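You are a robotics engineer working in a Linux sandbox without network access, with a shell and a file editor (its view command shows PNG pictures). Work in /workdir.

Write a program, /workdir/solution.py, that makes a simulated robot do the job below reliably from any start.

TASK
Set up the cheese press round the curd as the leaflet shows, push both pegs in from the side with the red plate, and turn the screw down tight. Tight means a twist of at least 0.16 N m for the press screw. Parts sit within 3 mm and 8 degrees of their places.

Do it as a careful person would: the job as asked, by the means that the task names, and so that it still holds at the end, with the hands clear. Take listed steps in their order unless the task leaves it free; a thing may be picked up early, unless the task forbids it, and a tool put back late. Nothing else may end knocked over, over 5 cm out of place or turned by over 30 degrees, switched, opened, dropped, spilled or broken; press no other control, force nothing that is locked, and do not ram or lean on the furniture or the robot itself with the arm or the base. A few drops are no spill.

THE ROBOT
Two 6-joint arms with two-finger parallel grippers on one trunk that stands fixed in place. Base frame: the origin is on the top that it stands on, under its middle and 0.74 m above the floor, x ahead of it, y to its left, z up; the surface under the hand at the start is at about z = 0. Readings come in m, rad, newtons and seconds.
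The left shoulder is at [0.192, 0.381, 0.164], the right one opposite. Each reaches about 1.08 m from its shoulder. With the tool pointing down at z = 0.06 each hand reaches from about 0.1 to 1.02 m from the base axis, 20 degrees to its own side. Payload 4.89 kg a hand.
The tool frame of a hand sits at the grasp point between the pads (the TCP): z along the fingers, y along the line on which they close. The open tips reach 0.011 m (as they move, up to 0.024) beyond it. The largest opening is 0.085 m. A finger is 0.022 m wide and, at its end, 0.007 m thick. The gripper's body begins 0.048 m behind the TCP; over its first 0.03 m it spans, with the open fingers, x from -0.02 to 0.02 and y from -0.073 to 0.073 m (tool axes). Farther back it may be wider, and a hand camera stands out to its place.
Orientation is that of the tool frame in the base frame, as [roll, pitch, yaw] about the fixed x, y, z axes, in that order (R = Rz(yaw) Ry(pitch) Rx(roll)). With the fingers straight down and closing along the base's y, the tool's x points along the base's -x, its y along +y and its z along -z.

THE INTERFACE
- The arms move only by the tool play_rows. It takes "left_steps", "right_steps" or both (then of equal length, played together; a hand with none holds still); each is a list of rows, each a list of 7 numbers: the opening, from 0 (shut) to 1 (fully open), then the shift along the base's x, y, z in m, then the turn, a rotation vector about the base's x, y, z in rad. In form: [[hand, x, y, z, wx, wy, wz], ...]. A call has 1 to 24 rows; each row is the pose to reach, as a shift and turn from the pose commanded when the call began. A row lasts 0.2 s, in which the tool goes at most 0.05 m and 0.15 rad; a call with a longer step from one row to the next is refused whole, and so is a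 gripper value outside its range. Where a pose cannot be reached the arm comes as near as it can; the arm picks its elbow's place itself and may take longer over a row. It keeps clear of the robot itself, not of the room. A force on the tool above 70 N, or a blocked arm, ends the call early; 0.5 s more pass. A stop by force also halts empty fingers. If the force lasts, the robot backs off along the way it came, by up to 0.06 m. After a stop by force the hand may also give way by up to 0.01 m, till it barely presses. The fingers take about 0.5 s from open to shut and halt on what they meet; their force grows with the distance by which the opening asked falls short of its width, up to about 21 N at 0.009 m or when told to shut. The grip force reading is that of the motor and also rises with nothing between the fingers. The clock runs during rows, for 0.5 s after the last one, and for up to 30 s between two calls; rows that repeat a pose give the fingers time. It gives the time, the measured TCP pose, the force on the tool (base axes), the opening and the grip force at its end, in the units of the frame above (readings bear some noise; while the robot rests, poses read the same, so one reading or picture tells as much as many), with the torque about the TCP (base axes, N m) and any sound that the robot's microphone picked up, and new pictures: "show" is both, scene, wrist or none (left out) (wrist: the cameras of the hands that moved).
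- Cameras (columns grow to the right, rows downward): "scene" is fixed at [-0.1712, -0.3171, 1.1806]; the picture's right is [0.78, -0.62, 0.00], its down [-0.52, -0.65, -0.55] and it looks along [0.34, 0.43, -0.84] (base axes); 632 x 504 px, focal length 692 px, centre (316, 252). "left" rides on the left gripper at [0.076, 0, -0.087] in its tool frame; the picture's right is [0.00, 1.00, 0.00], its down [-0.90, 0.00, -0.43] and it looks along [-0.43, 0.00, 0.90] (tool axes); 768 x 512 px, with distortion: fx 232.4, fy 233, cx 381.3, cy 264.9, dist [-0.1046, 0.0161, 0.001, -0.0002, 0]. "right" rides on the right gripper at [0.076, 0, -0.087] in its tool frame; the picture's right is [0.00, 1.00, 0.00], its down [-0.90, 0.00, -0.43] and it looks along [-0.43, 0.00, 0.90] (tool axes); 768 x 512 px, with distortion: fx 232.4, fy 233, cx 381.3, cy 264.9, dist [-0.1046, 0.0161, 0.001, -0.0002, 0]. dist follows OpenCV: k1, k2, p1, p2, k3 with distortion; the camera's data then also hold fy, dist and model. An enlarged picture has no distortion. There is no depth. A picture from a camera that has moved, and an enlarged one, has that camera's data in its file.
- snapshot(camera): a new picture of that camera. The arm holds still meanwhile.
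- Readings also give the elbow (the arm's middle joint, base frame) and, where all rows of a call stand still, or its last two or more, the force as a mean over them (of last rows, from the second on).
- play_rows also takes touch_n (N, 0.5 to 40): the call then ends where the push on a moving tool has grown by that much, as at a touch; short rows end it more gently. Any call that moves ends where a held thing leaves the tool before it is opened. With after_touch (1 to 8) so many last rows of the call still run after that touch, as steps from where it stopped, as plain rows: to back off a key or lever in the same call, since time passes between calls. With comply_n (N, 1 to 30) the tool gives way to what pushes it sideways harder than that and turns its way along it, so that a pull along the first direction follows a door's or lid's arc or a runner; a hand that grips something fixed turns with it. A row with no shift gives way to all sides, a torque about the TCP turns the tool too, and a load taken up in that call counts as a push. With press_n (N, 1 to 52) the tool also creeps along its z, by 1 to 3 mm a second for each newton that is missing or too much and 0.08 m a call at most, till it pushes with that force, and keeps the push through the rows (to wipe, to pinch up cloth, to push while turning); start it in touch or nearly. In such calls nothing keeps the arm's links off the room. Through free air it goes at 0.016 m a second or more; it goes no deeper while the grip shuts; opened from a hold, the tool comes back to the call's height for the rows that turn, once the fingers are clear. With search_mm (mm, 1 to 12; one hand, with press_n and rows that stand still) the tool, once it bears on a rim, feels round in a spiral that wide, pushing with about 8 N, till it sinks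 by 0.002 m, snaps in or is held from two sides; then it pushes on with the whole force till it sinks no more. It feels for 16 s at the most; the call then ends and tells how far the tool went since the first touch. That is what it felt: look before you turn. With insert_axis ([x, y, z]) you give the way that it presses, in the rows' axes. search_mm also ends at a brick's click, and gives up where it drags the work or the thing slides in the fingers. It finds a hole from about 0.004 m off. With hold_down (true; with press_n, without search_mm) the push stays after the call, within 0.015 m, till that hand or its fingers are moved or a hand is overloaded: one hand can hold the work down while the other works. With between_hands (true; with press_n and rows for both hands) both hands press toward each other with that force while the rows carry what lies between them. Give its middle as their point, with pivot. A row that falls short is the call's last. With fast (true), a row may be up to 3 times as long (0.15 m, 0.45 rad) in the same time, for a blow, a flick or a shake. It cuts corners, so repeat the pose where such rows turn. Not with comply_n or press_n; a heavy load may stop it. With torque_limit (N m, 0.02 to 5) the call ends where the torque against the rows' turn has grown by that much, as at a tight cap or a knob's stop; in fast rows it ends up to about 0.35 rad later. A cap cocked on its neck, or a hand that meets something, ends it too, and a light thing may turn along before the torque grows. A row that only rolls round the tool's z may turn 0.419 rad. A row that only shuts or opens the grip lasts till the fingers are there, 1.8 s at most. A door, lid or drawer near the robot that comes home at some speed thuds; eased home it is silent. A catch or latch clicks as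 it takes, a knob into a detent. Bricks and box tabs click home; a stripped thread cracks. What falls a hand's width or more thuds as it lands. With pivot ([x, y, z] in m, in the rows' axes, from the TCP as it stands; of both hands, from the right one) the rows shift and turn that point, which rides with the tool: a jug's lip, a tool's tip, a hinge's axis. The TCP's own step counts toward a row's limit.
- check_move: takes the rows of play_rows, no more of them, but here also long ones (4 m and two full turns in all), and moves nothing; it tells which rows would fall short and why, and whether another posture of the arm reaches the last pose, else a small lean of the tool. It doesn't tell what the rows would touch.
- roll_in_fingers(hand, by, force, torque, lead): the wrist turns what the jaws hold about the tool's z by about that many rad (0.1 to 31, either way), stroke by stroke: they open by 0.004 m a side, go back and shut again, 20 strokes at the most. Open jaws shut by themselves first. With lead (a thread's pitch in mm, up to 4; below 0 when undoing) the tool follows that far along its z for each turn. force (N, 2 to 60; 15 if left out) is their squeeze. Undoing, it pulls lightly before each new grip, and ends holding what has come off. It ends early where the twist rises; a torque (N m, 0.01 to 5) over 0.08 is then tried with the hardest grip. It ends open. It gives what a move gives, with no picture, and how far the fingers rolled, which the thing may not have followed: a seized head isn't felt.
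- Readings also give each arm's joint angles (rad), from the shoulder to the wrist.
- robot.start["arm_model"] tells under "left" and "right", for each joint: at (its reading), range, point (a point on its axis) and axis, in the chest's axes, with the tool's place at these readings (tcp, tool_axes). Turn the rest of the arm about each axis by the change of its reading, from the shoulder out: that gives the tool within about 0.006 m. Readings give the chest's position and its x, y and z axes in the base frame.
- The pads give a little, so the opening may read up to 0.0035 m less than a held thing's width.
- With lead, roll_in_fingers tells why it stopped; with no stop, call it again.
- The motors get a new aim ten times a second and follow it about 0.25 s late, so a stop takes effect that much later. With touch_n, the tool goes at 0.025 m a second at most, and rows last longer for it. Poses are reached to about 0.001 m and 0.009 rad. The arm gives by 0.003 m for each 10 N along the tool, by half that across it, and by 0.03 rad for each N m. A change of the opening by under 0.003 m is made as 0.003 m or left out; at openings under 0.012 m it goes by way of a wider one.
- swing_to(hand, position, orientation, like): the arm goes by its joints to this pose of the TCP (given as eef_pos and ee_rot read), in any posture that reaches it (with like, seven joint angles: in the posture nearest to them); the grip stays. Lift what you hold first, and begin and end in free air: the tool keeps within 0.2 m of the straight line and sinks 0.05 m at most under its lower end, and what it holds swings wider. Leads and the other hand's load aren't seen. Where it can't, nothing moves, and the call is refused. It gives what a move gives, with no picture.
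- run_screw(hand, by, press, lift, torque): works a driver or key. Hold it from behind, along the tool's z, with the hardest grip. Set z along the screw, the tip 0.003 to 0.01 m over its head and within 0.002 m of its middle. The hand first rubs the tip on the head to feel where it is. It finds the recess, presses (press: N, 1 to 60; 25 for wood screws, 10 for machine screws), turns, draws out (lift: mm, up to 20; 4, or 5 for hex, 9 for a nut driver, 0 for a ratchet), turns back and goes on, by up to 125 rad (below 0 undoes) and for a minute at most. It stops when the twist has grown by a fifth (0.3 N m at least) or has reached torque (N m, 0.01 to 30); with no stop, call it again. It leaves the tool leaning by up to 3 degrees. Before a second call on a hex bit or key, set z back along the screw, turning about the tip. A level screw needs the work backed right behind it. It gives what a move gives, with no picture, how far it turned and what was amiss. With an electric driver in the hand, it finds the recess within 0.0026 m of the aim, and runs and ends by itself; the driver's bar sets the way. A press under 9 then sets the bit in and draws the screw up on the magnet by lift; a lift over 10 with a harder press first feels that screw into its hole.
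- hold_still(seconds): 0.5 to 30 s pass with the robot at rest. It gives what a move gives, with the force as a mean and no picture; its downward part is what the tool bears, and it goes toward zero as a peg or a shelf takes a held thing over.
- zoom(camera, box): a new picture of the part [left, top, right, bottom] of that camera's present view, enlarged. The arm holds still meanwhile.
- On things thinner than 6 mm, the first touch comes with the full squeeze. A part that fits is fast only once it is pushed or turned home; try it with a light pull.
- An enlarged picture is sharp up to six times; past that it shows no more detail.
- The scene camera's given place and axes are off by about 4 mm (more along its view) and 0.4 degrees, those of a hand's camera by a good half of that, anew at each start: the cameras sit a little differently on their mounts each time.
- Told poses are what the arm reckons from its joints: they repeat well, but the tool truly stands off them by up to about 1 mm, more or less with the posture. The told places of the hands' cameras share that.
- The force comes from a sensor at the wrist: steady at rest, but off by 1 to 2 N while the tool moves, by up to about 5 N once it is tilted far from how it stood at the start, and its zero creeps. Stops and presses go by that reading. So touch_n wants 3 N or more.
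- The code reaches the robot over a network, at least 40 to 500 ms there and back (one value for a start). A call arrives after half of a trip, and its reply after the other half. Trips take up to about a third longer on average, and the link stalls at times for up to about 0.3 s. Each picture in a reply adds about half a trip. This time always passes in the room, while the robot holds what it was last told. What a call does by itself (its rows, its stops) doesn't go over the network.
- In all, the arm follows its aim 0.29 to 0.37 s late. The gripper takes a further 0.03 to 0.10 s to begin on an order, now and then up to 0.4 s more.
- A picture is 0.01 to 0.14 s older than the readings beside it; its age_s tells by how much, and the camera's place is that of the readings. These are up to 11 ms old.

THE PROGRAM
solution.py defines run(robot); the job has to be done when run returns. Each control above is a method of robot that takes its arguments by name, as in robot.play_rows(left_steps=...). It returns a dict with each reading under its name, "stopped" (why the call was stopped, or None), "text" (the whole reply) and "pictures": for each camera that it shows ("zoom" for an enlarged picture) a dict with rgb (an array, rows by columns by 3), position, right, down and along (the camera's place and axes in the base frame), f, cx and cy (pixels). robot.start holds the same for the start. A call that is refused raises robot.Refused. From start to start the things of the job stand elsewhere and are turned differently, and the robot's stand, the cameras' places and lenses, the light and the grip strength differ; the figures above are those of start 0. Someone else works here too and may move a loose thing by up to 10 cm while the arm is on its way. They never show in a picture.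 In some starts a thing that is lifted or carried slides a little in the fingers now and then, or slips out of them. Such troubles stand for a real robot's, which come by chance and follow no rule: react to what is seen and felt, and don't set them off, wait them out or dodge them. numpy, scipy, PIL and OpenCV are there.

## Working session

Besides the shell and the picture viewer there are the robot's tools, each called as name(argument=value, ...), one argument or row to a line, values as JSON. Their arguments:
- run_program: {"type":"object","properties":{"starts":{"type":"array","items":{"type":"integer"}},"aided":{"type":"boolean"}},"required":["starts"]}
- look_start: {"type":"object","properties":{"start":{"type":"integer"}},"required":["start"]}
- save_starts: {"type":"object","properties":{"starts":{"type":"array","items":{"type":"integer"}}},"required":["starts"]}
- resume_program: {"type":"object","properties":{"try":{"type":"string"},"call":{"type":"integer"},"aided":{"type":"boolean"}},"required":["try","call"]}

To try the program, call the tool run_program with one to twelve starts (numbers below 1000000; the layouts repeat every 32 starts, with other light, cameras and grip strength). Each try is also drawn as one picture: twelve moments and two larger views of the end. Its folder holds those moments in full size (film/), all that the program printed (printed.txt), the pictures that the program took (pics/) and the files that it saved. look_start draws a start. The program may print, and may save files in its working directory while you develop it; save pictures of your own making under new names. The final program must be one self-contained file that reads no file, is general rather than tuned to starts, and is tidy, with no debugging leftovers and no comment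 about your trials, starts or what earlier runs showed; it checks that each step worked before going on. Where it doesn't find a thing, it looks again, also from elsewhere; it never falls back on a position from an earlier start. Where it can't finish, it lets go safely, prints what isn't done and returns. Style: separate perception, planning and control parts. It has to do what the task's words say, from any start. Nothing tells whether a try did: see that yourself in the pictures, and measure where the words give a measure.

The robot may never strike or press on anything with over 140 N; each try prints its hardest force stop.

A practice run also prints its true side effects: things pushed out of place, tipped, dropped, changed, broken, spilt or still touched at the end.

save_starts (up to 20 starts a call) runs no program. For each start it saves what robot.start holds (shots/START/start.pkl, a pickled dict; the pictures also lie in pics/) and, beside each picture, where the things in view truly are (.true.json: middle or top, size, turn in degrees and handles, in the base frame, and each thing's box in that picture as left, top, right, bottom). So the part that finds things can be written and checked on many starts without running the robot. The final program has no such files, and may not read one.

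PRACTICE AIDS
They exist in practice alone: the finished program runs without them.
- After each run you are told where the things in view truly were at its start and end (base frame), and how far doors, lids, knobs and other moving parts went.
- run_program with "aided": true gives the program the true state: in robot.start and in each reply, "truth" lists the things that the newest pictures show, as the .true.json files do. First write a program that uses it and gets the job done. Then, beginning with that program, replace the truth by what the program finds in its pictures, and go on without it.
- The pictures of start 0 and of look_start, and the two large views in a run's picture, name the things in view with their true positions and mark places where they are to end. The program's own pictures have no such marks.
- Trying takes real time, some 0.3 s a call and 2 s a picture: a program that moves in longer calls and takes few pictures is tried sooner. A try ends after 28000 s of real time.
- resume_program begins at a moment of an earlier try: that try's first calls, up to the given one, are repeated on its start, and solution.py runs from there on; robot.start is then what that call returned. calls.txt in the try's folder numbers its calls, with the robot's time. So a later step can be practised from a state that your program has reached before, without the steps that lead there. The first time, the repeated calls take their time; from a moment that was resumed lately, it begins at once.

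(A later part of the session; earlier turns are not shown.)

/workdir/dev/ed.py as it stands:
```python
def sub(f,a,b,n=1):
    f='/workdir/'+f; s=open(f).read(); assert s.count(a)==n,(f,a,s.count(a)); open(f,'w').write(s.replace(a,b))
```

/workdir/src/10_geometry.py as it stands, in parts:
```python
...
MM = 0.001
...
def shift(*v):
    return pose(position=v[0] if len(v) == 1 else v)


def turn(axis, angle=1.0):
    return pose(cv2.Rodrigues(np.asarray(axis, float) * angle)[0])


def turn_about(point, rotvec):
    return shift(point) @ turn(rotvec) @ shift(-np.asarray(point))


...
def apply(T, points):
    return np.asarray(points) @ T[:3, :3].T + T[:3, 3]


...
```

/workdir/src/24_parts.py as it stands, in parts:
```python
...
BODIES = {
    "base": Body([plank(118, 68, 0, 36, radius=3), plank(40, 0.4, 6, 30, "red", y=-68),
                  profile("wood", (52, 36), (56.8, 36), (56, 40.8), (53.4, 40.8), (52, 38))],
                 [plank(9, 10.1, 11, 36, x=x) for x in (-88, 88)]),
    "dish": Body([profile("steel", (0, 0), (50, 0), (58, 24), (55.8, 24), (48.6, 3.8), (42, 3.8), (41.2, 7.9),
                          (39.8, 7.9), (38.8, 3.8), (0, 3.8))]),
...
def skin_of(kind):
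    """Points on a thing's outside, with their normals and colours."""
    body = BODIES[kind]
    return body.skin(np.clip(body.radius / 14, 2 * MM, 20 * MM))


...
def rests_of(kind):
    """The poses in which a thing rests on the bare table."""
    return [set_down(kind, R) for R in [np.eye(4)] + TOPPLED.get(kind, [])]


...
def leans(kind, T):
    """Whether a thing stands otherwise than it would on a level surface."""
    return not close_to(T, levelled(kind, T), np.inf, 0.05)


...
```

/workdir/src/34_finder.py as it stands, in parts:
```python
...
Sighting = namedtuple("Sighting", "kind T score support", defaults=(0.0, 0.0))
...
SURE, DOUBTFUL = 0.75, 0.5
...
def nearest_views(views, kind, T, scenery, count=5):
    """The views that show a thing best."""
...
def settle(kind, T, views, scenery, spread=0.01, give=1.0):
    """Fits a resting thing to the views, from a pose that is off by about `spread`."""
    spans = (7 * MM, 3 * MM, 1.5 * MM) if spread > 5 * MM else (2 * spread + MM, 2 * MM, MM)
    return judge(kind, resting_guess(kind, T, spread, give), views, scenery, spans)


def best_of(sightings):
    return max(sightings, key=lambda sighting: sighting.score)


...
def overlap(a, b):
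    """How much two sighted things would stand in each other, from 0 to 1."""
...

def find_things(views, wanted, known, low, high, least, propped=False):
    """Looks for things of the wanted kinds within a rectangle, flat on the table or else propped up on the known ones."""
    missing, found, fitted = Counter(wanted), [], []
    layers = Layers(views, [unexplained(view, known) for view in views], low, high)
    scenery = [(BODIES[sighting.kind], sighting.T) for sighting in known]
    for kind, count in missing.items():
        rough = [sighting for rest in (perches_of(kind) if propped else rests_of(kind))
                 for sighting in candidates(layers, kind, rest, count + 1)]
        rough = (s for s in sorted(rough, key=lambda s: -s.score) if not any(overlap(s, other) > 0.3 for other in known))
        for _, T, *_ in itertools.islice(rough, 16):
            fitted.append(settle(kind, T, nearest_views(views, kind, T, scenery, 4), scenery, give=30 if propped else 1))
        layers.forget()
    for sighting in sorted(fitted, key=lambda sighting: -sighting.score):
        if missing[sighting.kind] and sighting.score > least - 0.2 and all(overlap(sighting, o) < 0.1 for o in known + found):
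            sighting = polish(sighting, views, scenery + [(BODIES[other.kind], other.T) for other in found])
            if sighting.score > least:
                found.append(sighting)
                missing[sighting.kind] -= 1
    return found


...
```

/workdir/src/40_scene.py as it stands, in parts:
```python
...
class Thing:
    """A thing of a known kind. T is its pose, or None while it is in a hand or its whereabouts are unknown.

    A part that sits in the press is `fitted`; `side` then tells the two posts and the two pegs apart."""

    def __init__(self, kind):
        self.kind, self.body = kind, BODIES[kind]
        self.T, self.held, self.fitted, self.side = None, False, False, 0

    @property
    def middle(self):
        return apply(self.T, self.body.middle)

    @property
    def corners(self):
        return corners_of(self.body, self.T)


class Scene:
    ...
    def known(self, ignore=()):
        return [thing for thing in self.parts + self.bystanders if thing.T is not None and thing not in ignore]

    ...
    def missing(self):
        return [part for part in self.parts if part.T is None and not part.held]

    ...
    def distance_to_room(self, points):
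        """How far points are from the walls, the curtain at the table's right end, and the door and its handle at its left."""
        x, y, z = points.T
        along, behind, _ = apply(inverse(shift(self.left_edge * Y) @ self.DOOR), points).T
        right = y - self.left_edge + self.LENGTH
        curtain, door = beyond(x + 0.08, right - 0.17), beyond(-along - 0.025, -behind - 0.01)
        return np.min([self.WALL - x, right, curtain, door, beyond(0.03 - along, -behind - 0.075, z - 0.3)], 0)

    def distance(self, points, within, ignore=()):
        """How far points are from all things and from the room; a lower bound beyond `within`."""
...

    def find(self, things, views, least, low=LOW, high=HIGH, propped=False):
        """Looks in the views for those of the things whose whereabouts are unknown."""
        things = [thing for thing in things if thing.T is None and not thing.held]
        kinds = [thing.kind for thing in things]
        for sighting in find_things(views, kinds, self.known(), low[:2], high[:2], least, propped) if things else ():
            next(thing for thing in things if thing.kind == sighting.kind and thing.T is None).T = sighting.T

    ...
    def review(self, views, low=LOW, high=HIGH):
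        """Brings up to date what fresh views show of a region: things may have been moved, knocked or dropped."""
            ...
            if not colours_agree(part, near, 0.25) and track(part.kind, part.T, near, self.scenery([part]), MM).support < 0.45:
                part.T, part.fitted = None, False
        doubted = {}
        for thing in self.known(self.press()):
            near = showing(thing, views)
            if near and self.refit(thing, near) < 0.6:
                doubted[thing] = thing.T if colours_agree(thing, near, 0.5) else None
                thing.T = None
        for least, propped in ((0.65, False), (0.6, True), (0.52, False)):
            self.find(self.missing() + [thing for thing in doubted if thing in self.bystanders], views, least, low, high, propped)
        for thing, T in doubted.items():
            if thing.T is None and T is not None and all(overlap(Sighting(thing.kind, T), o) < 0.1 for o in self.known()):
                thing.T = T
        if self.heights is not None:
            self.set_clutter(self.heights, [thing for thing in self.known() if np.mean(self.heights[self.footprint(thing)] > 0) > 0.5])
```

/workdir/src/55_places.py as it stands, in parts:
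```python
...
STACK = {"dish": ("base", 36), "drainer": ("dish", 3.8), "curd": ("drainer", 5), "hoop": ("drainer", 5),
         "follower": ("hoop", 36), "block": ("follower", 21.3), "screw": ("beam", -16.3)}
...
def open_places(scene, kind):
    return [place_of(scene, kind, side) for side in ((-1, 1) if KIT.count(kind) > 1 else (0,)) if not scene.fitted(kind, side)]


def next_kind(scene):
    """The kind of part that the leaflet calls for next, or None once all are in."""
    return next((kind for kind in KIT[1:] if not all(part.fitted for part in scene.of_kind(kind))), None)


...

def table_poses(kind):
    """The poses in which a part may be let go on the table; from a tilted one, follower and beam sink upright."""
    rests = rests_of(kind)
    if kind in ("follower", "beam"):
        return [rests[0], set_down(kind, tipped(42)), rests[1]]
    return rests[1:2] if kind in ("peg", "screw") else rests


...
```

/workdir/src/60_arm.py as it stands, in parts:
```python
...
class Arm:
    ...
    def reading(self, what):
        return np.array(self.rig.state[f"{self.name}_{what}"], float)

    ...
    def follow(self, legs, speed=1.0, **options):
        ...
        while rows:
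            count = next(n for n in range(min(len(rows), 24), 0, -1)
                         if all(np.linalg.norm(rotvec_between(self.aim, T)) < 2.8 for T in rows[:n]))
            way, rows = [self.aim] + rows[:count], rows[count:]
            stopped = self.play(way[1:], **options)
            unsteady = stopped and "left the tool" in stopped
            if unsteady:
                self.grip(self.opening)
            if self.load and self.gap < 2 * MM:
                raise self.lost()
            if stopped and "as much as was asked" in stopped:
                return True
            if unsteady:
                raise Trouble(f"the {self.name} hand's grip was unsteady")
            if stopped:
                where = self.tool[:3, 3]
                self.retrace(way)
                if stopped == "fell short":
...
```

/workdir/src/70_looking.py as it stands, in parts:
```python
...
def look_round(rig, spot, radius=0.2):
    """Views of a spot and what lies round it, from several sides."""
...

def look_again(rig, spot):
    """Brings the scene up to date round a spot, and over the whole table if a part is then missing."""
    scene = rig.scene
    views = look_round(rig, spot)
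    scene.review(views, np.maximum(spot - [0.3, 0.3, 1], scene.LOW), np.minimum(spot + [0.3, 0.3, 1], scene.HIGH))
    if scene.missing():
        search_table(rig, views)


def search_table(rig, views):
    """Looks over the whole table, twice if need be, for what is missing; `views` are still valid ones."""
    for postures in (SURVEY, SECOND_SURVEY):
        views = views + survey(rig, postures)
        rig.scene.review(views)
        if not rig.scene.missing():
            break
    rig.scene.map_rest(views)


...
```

```bash
cd /workdir && python - <<'EOF'
exec(open('/workdir/dev/ed.py').read())
sub('src/60_arm.py', "            if self.load and self.gap < 2 * MM:\n", "            if self.load and self.empty:\n")
sub('src/60_arm.py', '''    @property
    def other(self):''', '''    @property
    def empty(self):
        """Whether the fingers have shut on nothing or, left ajar for a soft thing, press on nothing."""
        return self.gap < 2 * MM or self.reading("grasp_force") < 0.45

    @property
    def other(self):''')
sub('src/34_finder.py', '''def find_things(views, wanted, known, low, high, least, propped=False):
    """Looks for things of the wanted kinds within a rectangle, flat on the table or else propped up on the known ones."""
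''', '''def find_things(views, wanted, known, low, high, least, propped=None):
    """Looks for things of the wanted kinds within a rectangle: flat on the table, or else in poses that `propped` accepts."""
''')
sub('src/34_finder.py', "            if sighting.score > least:\n", "            if sighting.score > least and (not propped or propped(sighting)):\n")
sub('src/40_scene.py', '''    def find(self, things, views, least, low=LOW, high=HIGH, propped=False):''', '''    def bears(self, sighting):
        """Whether a thing so seen would be within the room and lie on the table or against something."""
        points = apply(sighting.T, skin_of(sighting.kind)[0])
        flat = points[:, 2].min() < 5 * MM and not leans(sighting.kind, sighting.T)
        return self.distance_to_room(points).min() > -0.015 and (flat or self.distance(points, 0.02).min() < 8 * MM)

    def lowered(self, kind, T):
        """The pose at which a thing, lowered from some way over the pose T, meets the table or another thing."""
        heights = np.arange(0.09, -0.06, -2 * MM)
        points = apply(T, skin_of(kind)[0][::3]) + heights[:, None, None] * Z
        blocked = np.minimum(self.distance(points, 2 * MM), points[..., 2]).min(1) < -MM
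        return shift(heights[max(np.argmax(np.append(blocked, True)) - 1, 0)] * Z) @ T

    def find_at(self, thing, poses, views):
        """Looks for a missing thing at and about some poses, where its colours may not set it off from its neighbours."""
        kind, scenery = thing.kind, self.scenery()
        near = nearest_views(views, kind, poses[0], scenery, 4)
        if len(near) > 1:
            sightings = [settle(kind, T, near, scenery, give=30) for T in poses]
            best = best_of([Sighting(kind, None)] + [s for s in sightings if s.score > DOUBTFUL and self.bears(s)
                                                     and all(overlap(s, other) < 0.1 for other in self.known())])
            thing.T = best.T

    def find(self, things, views, least, low=LOW, high=HIGH, propped=None):''')
sub('src/40_scene.py', "((0.65, False), (0.6, True), (0.52, False))", "((0.65, None), (0.6, self.bears), (0.52, None))")
sub('src/55_places.py', '''def table_poses(kind):''', '''def landings(scene, kind, place):
    """Poses in which a part may come to rest when it slips out over its place: more or less in, askew, or toppled."""
    middle, lean = apply(place.T, BODIES[kind].middle), 0.012 / BODIES[kind].radius
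    sides = [apply(turn(Z, k * np.pi / 3), X) for k in range(6)]
    askew = [shift(far * side) @ turn_about(middle, tilt * np.cross(side, Z)) @ place.T
             for side, far, tilt in itertools.product(sides, (0.006, 0.014), (-lean, 0, lean))]
    toppled = [shift(*(middle + aside)[:2], middle[2] - 0.02) @ turn(Z, yaw) @ rest for rest in rests_of(kind)[1:] * (kind in STACK)
               for aside in [0 * X] + [0.02 * side for side in sides] for yaw in np.arange(6 if abs(rest[2, 2]) < 0.99 else 1) * 1.1]
    return ([shift(-back * place.way) @ place.T for back in np.arange(0, place.entry, 0.008)]
            + [scene.lowered(kind, T) for T in (askew + toppled) * (kind != "peg")])


def table_poses(kind):''')
sub('src/70_looking.py', '''def look_again(rig, spot):
    """Brings the scene up to date round a spot, and over the whole table if a part is then missing."""
    scene = rig.scene
    views = look_round(rig, spot)
    scene.review(views, np.maximum(spot - [0.3, 0.3, 1], scene.LOW), np.minimum(spot + [0.3, 0.3, 1], scene.HIGH))
''', '''def find_in_press(scene, views):
    """Looks for the part that was to go in next at its place, if it is missing."""
    kind = next_kind(scene)
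    for place in open_places(scene, kind) if kind else ():
        for part in [part for part in scene.missing() if part.kind == kind][:1]:
            scene.find_at(part, landings(scene, kind, place), views)


def look_again(rig, spot):
    """Brings the scene up to date round a spot, and over the whole table if a part is then missing."""
    scene = rig.scene
    views = look_round(rig, spot)
    find_in_press(scene, views)
    scene.review(views, np.maximum(spot - [0.3, 0.3, 1], scene.LOW), np.minimum(spot + [0.3, 0.3, 1], scene.HIGH))
''')
sub('src/70_looking.py', '''        rig.scene.review(views)
        if not''', '''        rig.scene.review(views)
        find_in_press(rig.scene, views)
        if not''')
EOF
grep -a -A45 "made) drop" runs/039_start66/log.txt | cut -c1-140; grep -a -A40 "made) drop of screw" runs/039_start78/log.txt | cut -c1-140
```

```text
[305 540s c106]   STOP (made) drop of peg at [0.397 0.1   0.183]
[306 541s c106]     grip gap 0.0 f26.0
[306 541s c106] TROUBLE the peg slipped out of the right hand
[306 541s c106] -- look_again [0.397 0.1   0.184]
[319 580s c115] -- search_table 
[377 680s c156] |     found | peg 0.67 [-0.04 -0.42]
[377 680s c160]   STOP (off) peg [0.518, 0.102, 0.029] tilt 125 494 mm
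[377 680s c170] == peg peg right cost 3.55 g1.65 w16/23 tilt 14 side -1 at [ 0.316 -0.348  0.007] park -1.0
[381 720s c171]     refit peg 0.96 v1 d[-0.3 -0.2 -0.7] r14 e[-0.1 -0.4  0.4]
[383 721s c171]     refit peg 0.95 v1 d[ 0.   0.1 -0.3] r1 e[-0.1 -0.3  0.1]
[385 725s c171]     go touch 5 -> False off[0.3 0.1 0. ] F[-0.7 -0.3  0.8] gap 22.8
[386 727s c171]     grip gap 15.6 f31.4
[389 730s c171]     held peg 0.93 d[ 0.1 -0.2  0.4] r[  0.   9. -10.] e[ 0.2 -0.8 -0.4]
[392 734s c171]     held peg 0.97 d[ 0.1 -0.1  0.5] r[  0.   8. -11.] e[ 0.7 -0.8 -0.8]
[392 734s c171]     refit beam 0.95 v2 d[ 0.7 -0.5 -0.1] r2 e[ 0.9 -0.9 -0.4]
[392 734s c172]     refit post 0.85 v2 d[-0.1 -0.3 -0.2] r5 e[ 0.9 -0.3  1.5]
[392 734s c172]     refit beam 0.95 v2 d[-0.  0. -0.] r0 e[ 0.9 -0.9 -0.5]
[395 736s c172]     held peg 0.97 d[ 0.  -0.1  0.5] r[  0.  10. -11.] e[ 0.9 -0.3 -0.3]
[395 736s c172]     refit beam 0.94 v2 d[-0.1  0.2  0.1] r1 e[ 0.8 -0.8 -0.4]
[395 736s c172]     refit post 0.87 v2 d[-0.2  0.2 -0.3] r3 e[ 0.6 -0.1  1.2]
[395 736s c172]     refit beam 0.94 v2 d[0. 0. 0.] r0 e[ 0.8 -0.8 -0.4]
[397 743s c172]     go touch 5 -> False off[ 0.6 -0.2 -0.3] F[-0.4  0.3 -0.7] gap 15.6
[397 743s c172]   pushed peg [-0.3  0.4  3.7]
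[401 748s c173]     refit peg 0.94 v1 d[ 3.   0.1 -1.8] r24 e[ 0.8 -0.1 -0.5]
[401 748s c173]   seat peg True [ 2.7  2.2 26.4]
[402 748s c173]     refit post 0.80 v1 d[-0.5 -0.2 -0. ] r4 e[ 1.2 -0.3  1.2]
[402 748s c173]     refit beam 0.93 v1 d[-0.6 -0.3  0. ] r3 e[ 0.2 -0.1 -0.3]
[402 748s c173]     refit peg 0.94 v1 d[ 0.1 -0.1 -0.1] r0 e[ 0.9 -0.1 -0.6]
[402 748s c173]   peg gap 3.6
[402 748s c173] -- push_home 
[403 751s c173]     grip gap 0.0 f26.1
[406 757s c173]     go touch 4 -> False off[0.4 0.2 0.1] F[-0.5  0.1  0.3] gap 0.0
[410 766s c174]     refit post 0.80 v1 d[ 0.2  0.3 -0. ] r2 e[1.3 0.  1.2]
[410 766s c174]     refit beam 0.87 v1 d[0.  0.3 0. ] r0 e[ 1.3  0.2 -0.3]
[410 766s c175]     refit peg 0.94 v1 d[-0.   0.6  0. ] r16 e[ 0.3 -0.6 -0.5]
[410 766s c175]   peg gap -0.0
[410 766s c205] == peg peg left cost 9.26 g2.80 w8/26 tilt 16 side None at [-0.039 -0.42   0.099] park -1.0
[416 821s c210]     refit peg 0.00 v1 d[0. 0. 0.] r0 e[-393.2 -344.8  -83.2]
[417 821s c211] |     found
[417 821s c211]     relocate False
[417 821s c211] TROUBLE the peg is not where it was seen
[419 827s c211] -- look_again [-0.039 -0.42   0.099]
[429 853s c220] -- search_table 
[458 896s c240] |     found | peg 0.55 [0.51 0.1 ]
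[458 896s c242]   STOP (off) peg [0.518, 0.102, 0.029] tilt 125 11 mm
[458 896s c267] == peg peg left cost 8.69 g2.79 w8/26 tilt 45 side None at [0.507 0.101 0.03 ] park -1.0
[424 962s c165]   STOP (made) drop of screw at [0.313 0.215 0.264]
[425 964s c165]     grip gap 0.0 f31.0
[425 964s c165] TROUBLE the screw slipped out of the left hand
[425 964s c165] -- look_again [0.313 0.214 0.264]
[438 1003s c181] -- search_table 
[467 1067s c194] |     found | screw 0.87 [-0.04  0.15]
[467 1067s c197] == screw screw left cost 1.50 g0.20 w52/70 tilt 21 side 0 at [-0.042  0.148  0.015] park -1.0
[472 1096s c197]     refit screw 0.88 v1 d[0.3 0.2 1.8] r18 e[-0.3 -0.3  0.8]
[474 1098s c198]     refit screw 0.88 v1 d[0.5 0.2 0.1] r6 e[ 0.2 -0.1  0.9]
[476 1104s c198]     go touch 5 -> False off[-0.2 -0.2  0.5] F[ 1.3 -0.5  1. ] gap 69.7
[477 1106s c198]     grip gap 49.7 f39.7
[480 1109s c198]     held screw 0.79 d[ 0.6 -0.7  0.3] r[-680.   -8. -400.] e[0.1 0.6 0.9]
[483 1115s c199]     look covers 0.94 f194
[484 1115s c201]     held screw 0.88 d[ 0.3 -0.6  0.5] r[-911.   16. -520.] e[-0.2  0.8 -0. ]
[484 1115s c201]     refit beam 0.94 v3 d[-0.2 -0.6 -0. ] r2 e[ 0.1 -0.5  0.1]
[484 1115s c201]     refit beam 0.94 v3 d[ 0.  -0.1 -0. ] r0 e[ 0.1 -0.5  0.1]
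[487 1121s c201]     look covers 0.94 f194
[488 1121s c204]     held screw 0.86 d[ 0.4 -0.6  0.8] r[-227.    8. -137.] e[ 0.1  0.  -0.1]
[488 1121s c204]     refit beam 0.92 v3 d[ 0.  -0.3  0. ] r3 e[ 0.1 -0.9  0.2]
[488 1121s c204]     refit beam 0.92 v3 d[-0.  0. -0.] r0 e[ 0.1 -0.9  0.2]
[490 1133s c204]     go touch 4 -> True off[-0.1  0.2  8.7] F[ 1.3  2.4 -1.8] gap 45.5
[491 1134s c204]     go touch 8 -> True off[0.  1.3 8.4] F[ 1.1  1.9 -1.5] gap 45.5
[491 1134s c204]   pushed screw [1.4 1.1 4.9]
[495 1140s c205]     refit screw 0.76 v1 d[-0.3  2.1 -1. ] r11 e[-0.4  2.4  0.2]
[495 1140s c205]   seat screw False [0.4 3.3 5.6]
[495 1140s c205] TROUBLE the screw does not seem to sit right
[495 1140s c205] -- look_again [0.337 0.227 0.183]
[508 1181s c211]     refit screw 0.67 v4 d[ 0.3 -2.7 -0.8] r6 e[-0.  -0.3 -0.5]
[508 1181s c211]   seat screw True [-0.1  0.1  0.6]
[508 1181s c211] -- tighten 
[512 1191s c212]     refit beam 0.92 v2 d[-0.1 -0.3 -0.1] r2 e[-0.1 -0.5 -0.2]
[512 1191s c213]     refit screw 0.84 v2 d[ 0.3 -0.5  1.7] r9 e[ 0.2 -0.8  1.2]
[512 1191s c213]   screw gap 11.0 e[ 0.2 -0.8  1.2]
[514 1199s c213]     go touch 5 -> False off[ 0.3 -0.1  0.3] F[ 0.1 -0.6 -0.1] gap 66.4
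[515 1201s c213]     grip gap 50.4 f39.5
[526 1235s c214]     grip gap 50.4 f39.2
[537 1270s c214]     grip gap 50.4 f39.6
[548 1305s c214]     grip gap 50.4 f39.3
[559 1339s c214]     grip gap 50.4 f39.4
[570 1374s c214]     grip gap 50.4 f39.7
[581 1408s c214]     grip gap 50.0 f39.3
```

```bash
cd /workdir; wc -l src/*; ls dev runs | head -120
```

```text
    12 src/00_head.py
    87 src/10_geometry.py
   302 src/20_solids.py
   105 src/22_robot_shapes.py
   133 src/24_parts.py
   243 src/30_camera.py
   282 src/34_finder.py
   277 src/40_scene.py
    86 src/50_kinematics.py
   142 src/52_routes.py
    89 src/54_grasps.py
   120 src/55_places.py
   208 src/56_transfers.py
   258 src/60_arm.py
   173 src/70_looking.py
   302 src/80_skills.py
   139 src/90_main.py
  2958 total
dev:
__pycache__
build.py
cam18.pkl
cams2.pkl
clear_fit.py
cols.pkl
devkit.py
dims.py
draw.py
drop.py
ed.py
exp1.py
exp2.py
exp3.py
exp4.py
exp5.py
exp6.py
exp7.py
exphead.py
expkit.py
kin_test.py
load.py
m15.py
m7.py
measure.py
mock.py
mont.py
offline.py
plan_test.py
probes.py
qlib.py
replay.py
rest_test.py
rz.py
screw_views.py
screwfit.py
shape.py
spy.py
stock.py
sum.sh
surv.py
t.py
t2.py
t3.py
t4.py
truth.py
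why.py

runs:
002_start0
003_start13
004_start2
005_start2
006_start13
007_start18
008_start14
009_start14
010_start14
011_start14
012_start14
013_start14
014_start14
015_start14
016_start14
017_start14
018_start14
019_start14
020_start9
021_start15
021_start9
022_start1
022_start12
022_start15
022_start16
022_start17
022_start18
022_start19
022_start2
022_start4
022_start6
022_start7
022_start9
023_start14
023_start7
024_start14
024_start3
024_start7
025_start3
026_start3
027_start14
028_start14
029_start0
029_start1
029_start14
029_start3
029_start5
029_start8
030_start0
031_start0
032_start0
032_start1
032_start14
032_start3
032_start5
032_start8
033_start5
034_start5
035_start10
035_start15
035_start17
035_start18
035_start2
035_start4
035_start6
035_start9
036_start12
036_start13
036_start16
036_start18
```

```bash
cd /workdir; cat src/70_looking.py
```

```text
# ======================================================================================
# Control: moving the cameras to look
# ======================================================================================

# Postures from which an arm's camera covers its half of the table: pan, the wrist's reach, and the hand's pitch.
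SURVEY = ((0.85, 0.27, 0.0), (0.5, 0.38, 0.1), (0.15, 0.44, 0.15), (0.15, 0.2, 0.0), (-0.45, 0.4, 0.15),
          (-0.75, 0.17, 0.0), (-1.35, 0.24, 0.0))
SECOND_SURVEY = ((0.7, 0.4, 0.3), (0.55, 0.15, -0.3), (0.3, 0.3, -0.4), (-0.15, 0.42, -0.1), (-0.3, 0.25, -0.4),
                 (-0.9, 0.35, -0.2), (-1.25, 0.17, -0.4))


def facing(direction, yaw):
    """The tool's orientation in which its camera sees along a direction, clear of the fingers."""
    return frame((0, 0, 0), direction, [np.cos(yaw), np.sin(yaw), 0]) @ turn(X, -0.33) @ inverse(CAMERA_MOUNT)


def travel_to_any(arm, tools):
    """Goes to the first of the poses that the arm can take with room to spare; tells whether there was one."""
    tools = np.array(tools)
    q = arm.kinematics.solve(tools)
    out_from_column = np.linalg.norm((arm.kinematics.chain(q)["knuckle"] - arm.kinematics.base)[:, :2], axis=1)
    easy = (arm.mover(arm.gap, arm.load).room(q) > 0.012) & (np.abs(q[:, 0]) < 1.7) & (out_from_column > 0.22)
    return any(arm.travel(T) for T in tools[easy][:3])


def go_to_viewpoint(arm, target, far, tilt, azimuth, yaw=0.0):
    """Goes to see a target from about this side; the angles count from the direction in which the arm reaches."""
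    heading = np.arctan2(*(target - arm.kinematics.base)[1::-1])
    ahead, wanted = apply(turn(Z, heading), X), apply(turn(Z, heading + azimuth) @ turn(Y, tilt), Z)
    return travel_to_any(arm, [
        shift(target + (far + more) * unit(wanted + lean * ahead)) @ facing(-wanted - lean * ahead, heading - np.pi / 2 + yaw + twist)
        for lean, more, twist in itertools.product((0, -0.4, 0.4, -0.8), (0, 0.07), (0, -0.6, 0.6, -1.3, 1.3))])


def look_at_shoulder(arm, pan):
    """Views of the table round the arm's column, where its shoulder will swing, taken with the first joint at `pan`."""
    kinematics, views = arm.kinematics, []
    for far in (0.42, 0.22):
        chain = {name: v[0] for name, v in kinematics.chain(kinematics.from_polar(np.array([[pan, far, 0.45, 0, 0, 0]]))).items()}
        sight = kinematics.base * [1, 1, 0] + 0.2 * chain["side"] + 0.08 * chain["link"] - chain["knuckle"]
        turns = [facing(sight, np.arctan2(chain["link"][1], chain["link"][0]) + yaw) for yaw in (-1.57, -0.8, -2.4)]
        if travel_to_any(arm, [pose(R[:3, :3], chain["knuckle"] + kinematics.hand * R[:3, 2]) for R in turns]):
            views.append(arm.look())
    return views


def survey_with(arm, postures):
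    kinematics, views = arm.kinematics, []
    for pan, far, pitch in postures:
        if any(arm.travel(kinematics.forward(kinematics.from_polar(np.array([[pan, far + more, 0.42, 0, 0, pan]]))[0])
                          @ turn(Y, pitch - 1.5 * more)) for more in (0, 0.08, 0.16)):
            views.append(arm.look())
    return views


def survey(rig, postures):
    """Views of the whole table."""
    views = []
    for arm in sorted(rig.arms, key=lambda arm: -arm.joints[0]):
        arm.other.park()
        views += survey_with(arm, postures[::1 if arm.joints[0] > -0.3 else -1])
    return views


def first_survey(rig):
    """Views of the whole table, taken so that no shoulder swings before standing posts have been looked for."""
    scene, views = rig.scene, [arm.look() for arm in rig.arms]
    pans = {arm: arm.joints[0] for arm in rig.arms}
    early = views + [view for arm in rig.arms for view in look_at_shoulder(arm, pans[arm])]
    scene.find(scene.of_kind("post"), early, 0.45)
    for arm in sorted(rig.arms, key=lambda arm: -pans[arm]):
        arm.other.park()
        for pan in np.arange(pans[arm] + 0.7, 0.6, 0.7):
            early += look_at_shoulder(arm, pan)
            scene.find(scene.of_kind("post"), early, 0.45)
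        views += survey_with(arm, SURVEY)
    return views


def look_round(rig, spot, radius=0.2):
    """Views of a spot and what lies round it, from several sides."""
    spot, views = np.array([*spot[:2], min(spot[2], 0.1)]), []
    points = spot + radius * np.array([X, -X, Y, -Y])
    for arm in sorted(rig.arms, key=lambda arm: abs(np.linalg.norm(spot - arm.kinematics.base) - 0.45) - arm.camera.calibrated):
        if len(views) < 3:
            arm.other.park()
            for tilt, azimuth in ((0.5, 1.6), (0.0, 0.0), (0.5, -1.6), (0.45, np.pi)):
                if go_to_viewpoint(arm, spot, 0.38, tilt, azimuth):
                    views.append(arm.look(points))
    return views


def find_in_press(scene, views):
    """Looks for the part that was to go in next at its place, if it is missing."""
    kind = next_kind(scene)
    for place in open_places(scene, kind) if kind else ():
        for part in [part for part in scene.missing() if part.kind == kind][:1]:
            scene.find_at(part, landings(scene, kind, place), views)


def look_again(rig, spot):
    """Brings the scene up to date round a spot, and over the whole table if a part is then missing."""
    scene = rig.scene
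    views = look_round(rig, spot)
    find_in_press(scene, views)
    scene.review(views, np.maximum(spot - [0.3, 0.3, 1], scene.LOW), np.minimum(spot + [0.3, 0.3, 1], scene.HIGH))
    if scene.missing():
        search_table(rig, views)


def search_table(rig, views):
    """Looks over the whole table, twice if need be, for what is missing; `views` are still valid ones."""
    for postures in (SURVEY, SECOND_SURVEY):
        views = views + survey(rig, postures)
        rig.scene.review(views)
        find_in_press(rig.scene, views)
        if not rig.scene.missing():
            break
    rig.scene.map_rest(views)


def calibrate(arm):
    """Finds how the arm's camera truly sits, from views of its finger pads and of the base; gives those of the base."""
    scene = arm.rig.scene
    if not arm.can_face(scene.base.middle):
        return []
    arm.other.park()
    arm.grip(FULL_GAP)
    for _ in range(2):
        views = []
        for far, tilt, azimuth, yaw in ((0.27, 0.05, 0, 1.5), (0.3, 0.55, -1.6, 0), (0.3, 0.55, 1.6, 0), (0.27, 0.05, 0, -1.5)):
            if go_to_viewpoint(arm, scene.base.middle, far, tilt, azimuth, yaw):
                views.append(arm.look(scene.base.corners, 0.012))
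        pads = arm.look(corners_of(OPEN_PADS, arm.tool), 0.003)
        pads.screens = []
        if len(views) < 2 or scene.calibrate(arm.camera, arm.name, views + [pads]):
            return views
        look_again(arm.rig, scene.base.middle)
    return []


def find_red_plate(rig):
    """Looks at the base's long sides till it is plain which of them bears the red plate."""
    scene, views = rig.scene, []
    for tilt, arm in itertools.product((0.8, 0.45), sorted(rig.arms, key=lambda arm: -arm.joints[0])):
        arm.other.park()
        reach = scene.base.middle - arm.kinematics.base
        for side in (-1, 1):
            outward = side * scene.base.T[:3, 1]
            azimuth = np.arctan2(np.cross(reach, outward)[2], reach @ outward)
            if go_to_viewpoint(arm, scene.base.middle, 0.3, tilt, azimuth):
                views.append(arm.look(scene.base.corners, 0.012))
        if views and scene.refit(scene.base, views, 0.003) < SURE:
            raise Trouble("the base is not where it was seen", scene.base.middle)
        if scene.face_base(views):
            return
    raise Trouble("the red plate was not seen on the base", scene.base.middle)


def explore(rig):
    """Finds the kit and all else on the table, and calibrates the cameras."""
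    scene, views = rig.scene, first_survey(rig)
    scene.take_stock(views)
    if scene.missing():
        views += survey(rig, SECOND_SURVEY)
        scene.take_stock(views)
    if scene.base.T is None:
        raise Unfinished("the base was not found")
    scene.face_base(views)
    if not scene.face_base([view for arm in sorted(rig.arms, key=lambda arm: -arm.joints[0]) for view in calibrate(arm)]):
        find_red_plate(rig)
    for thing in scene.known([scene.base]):
        scene.refit(thing, nearest_views(views, thing.kind, thing.T, scene.scenery([thing])), 0.004)
```

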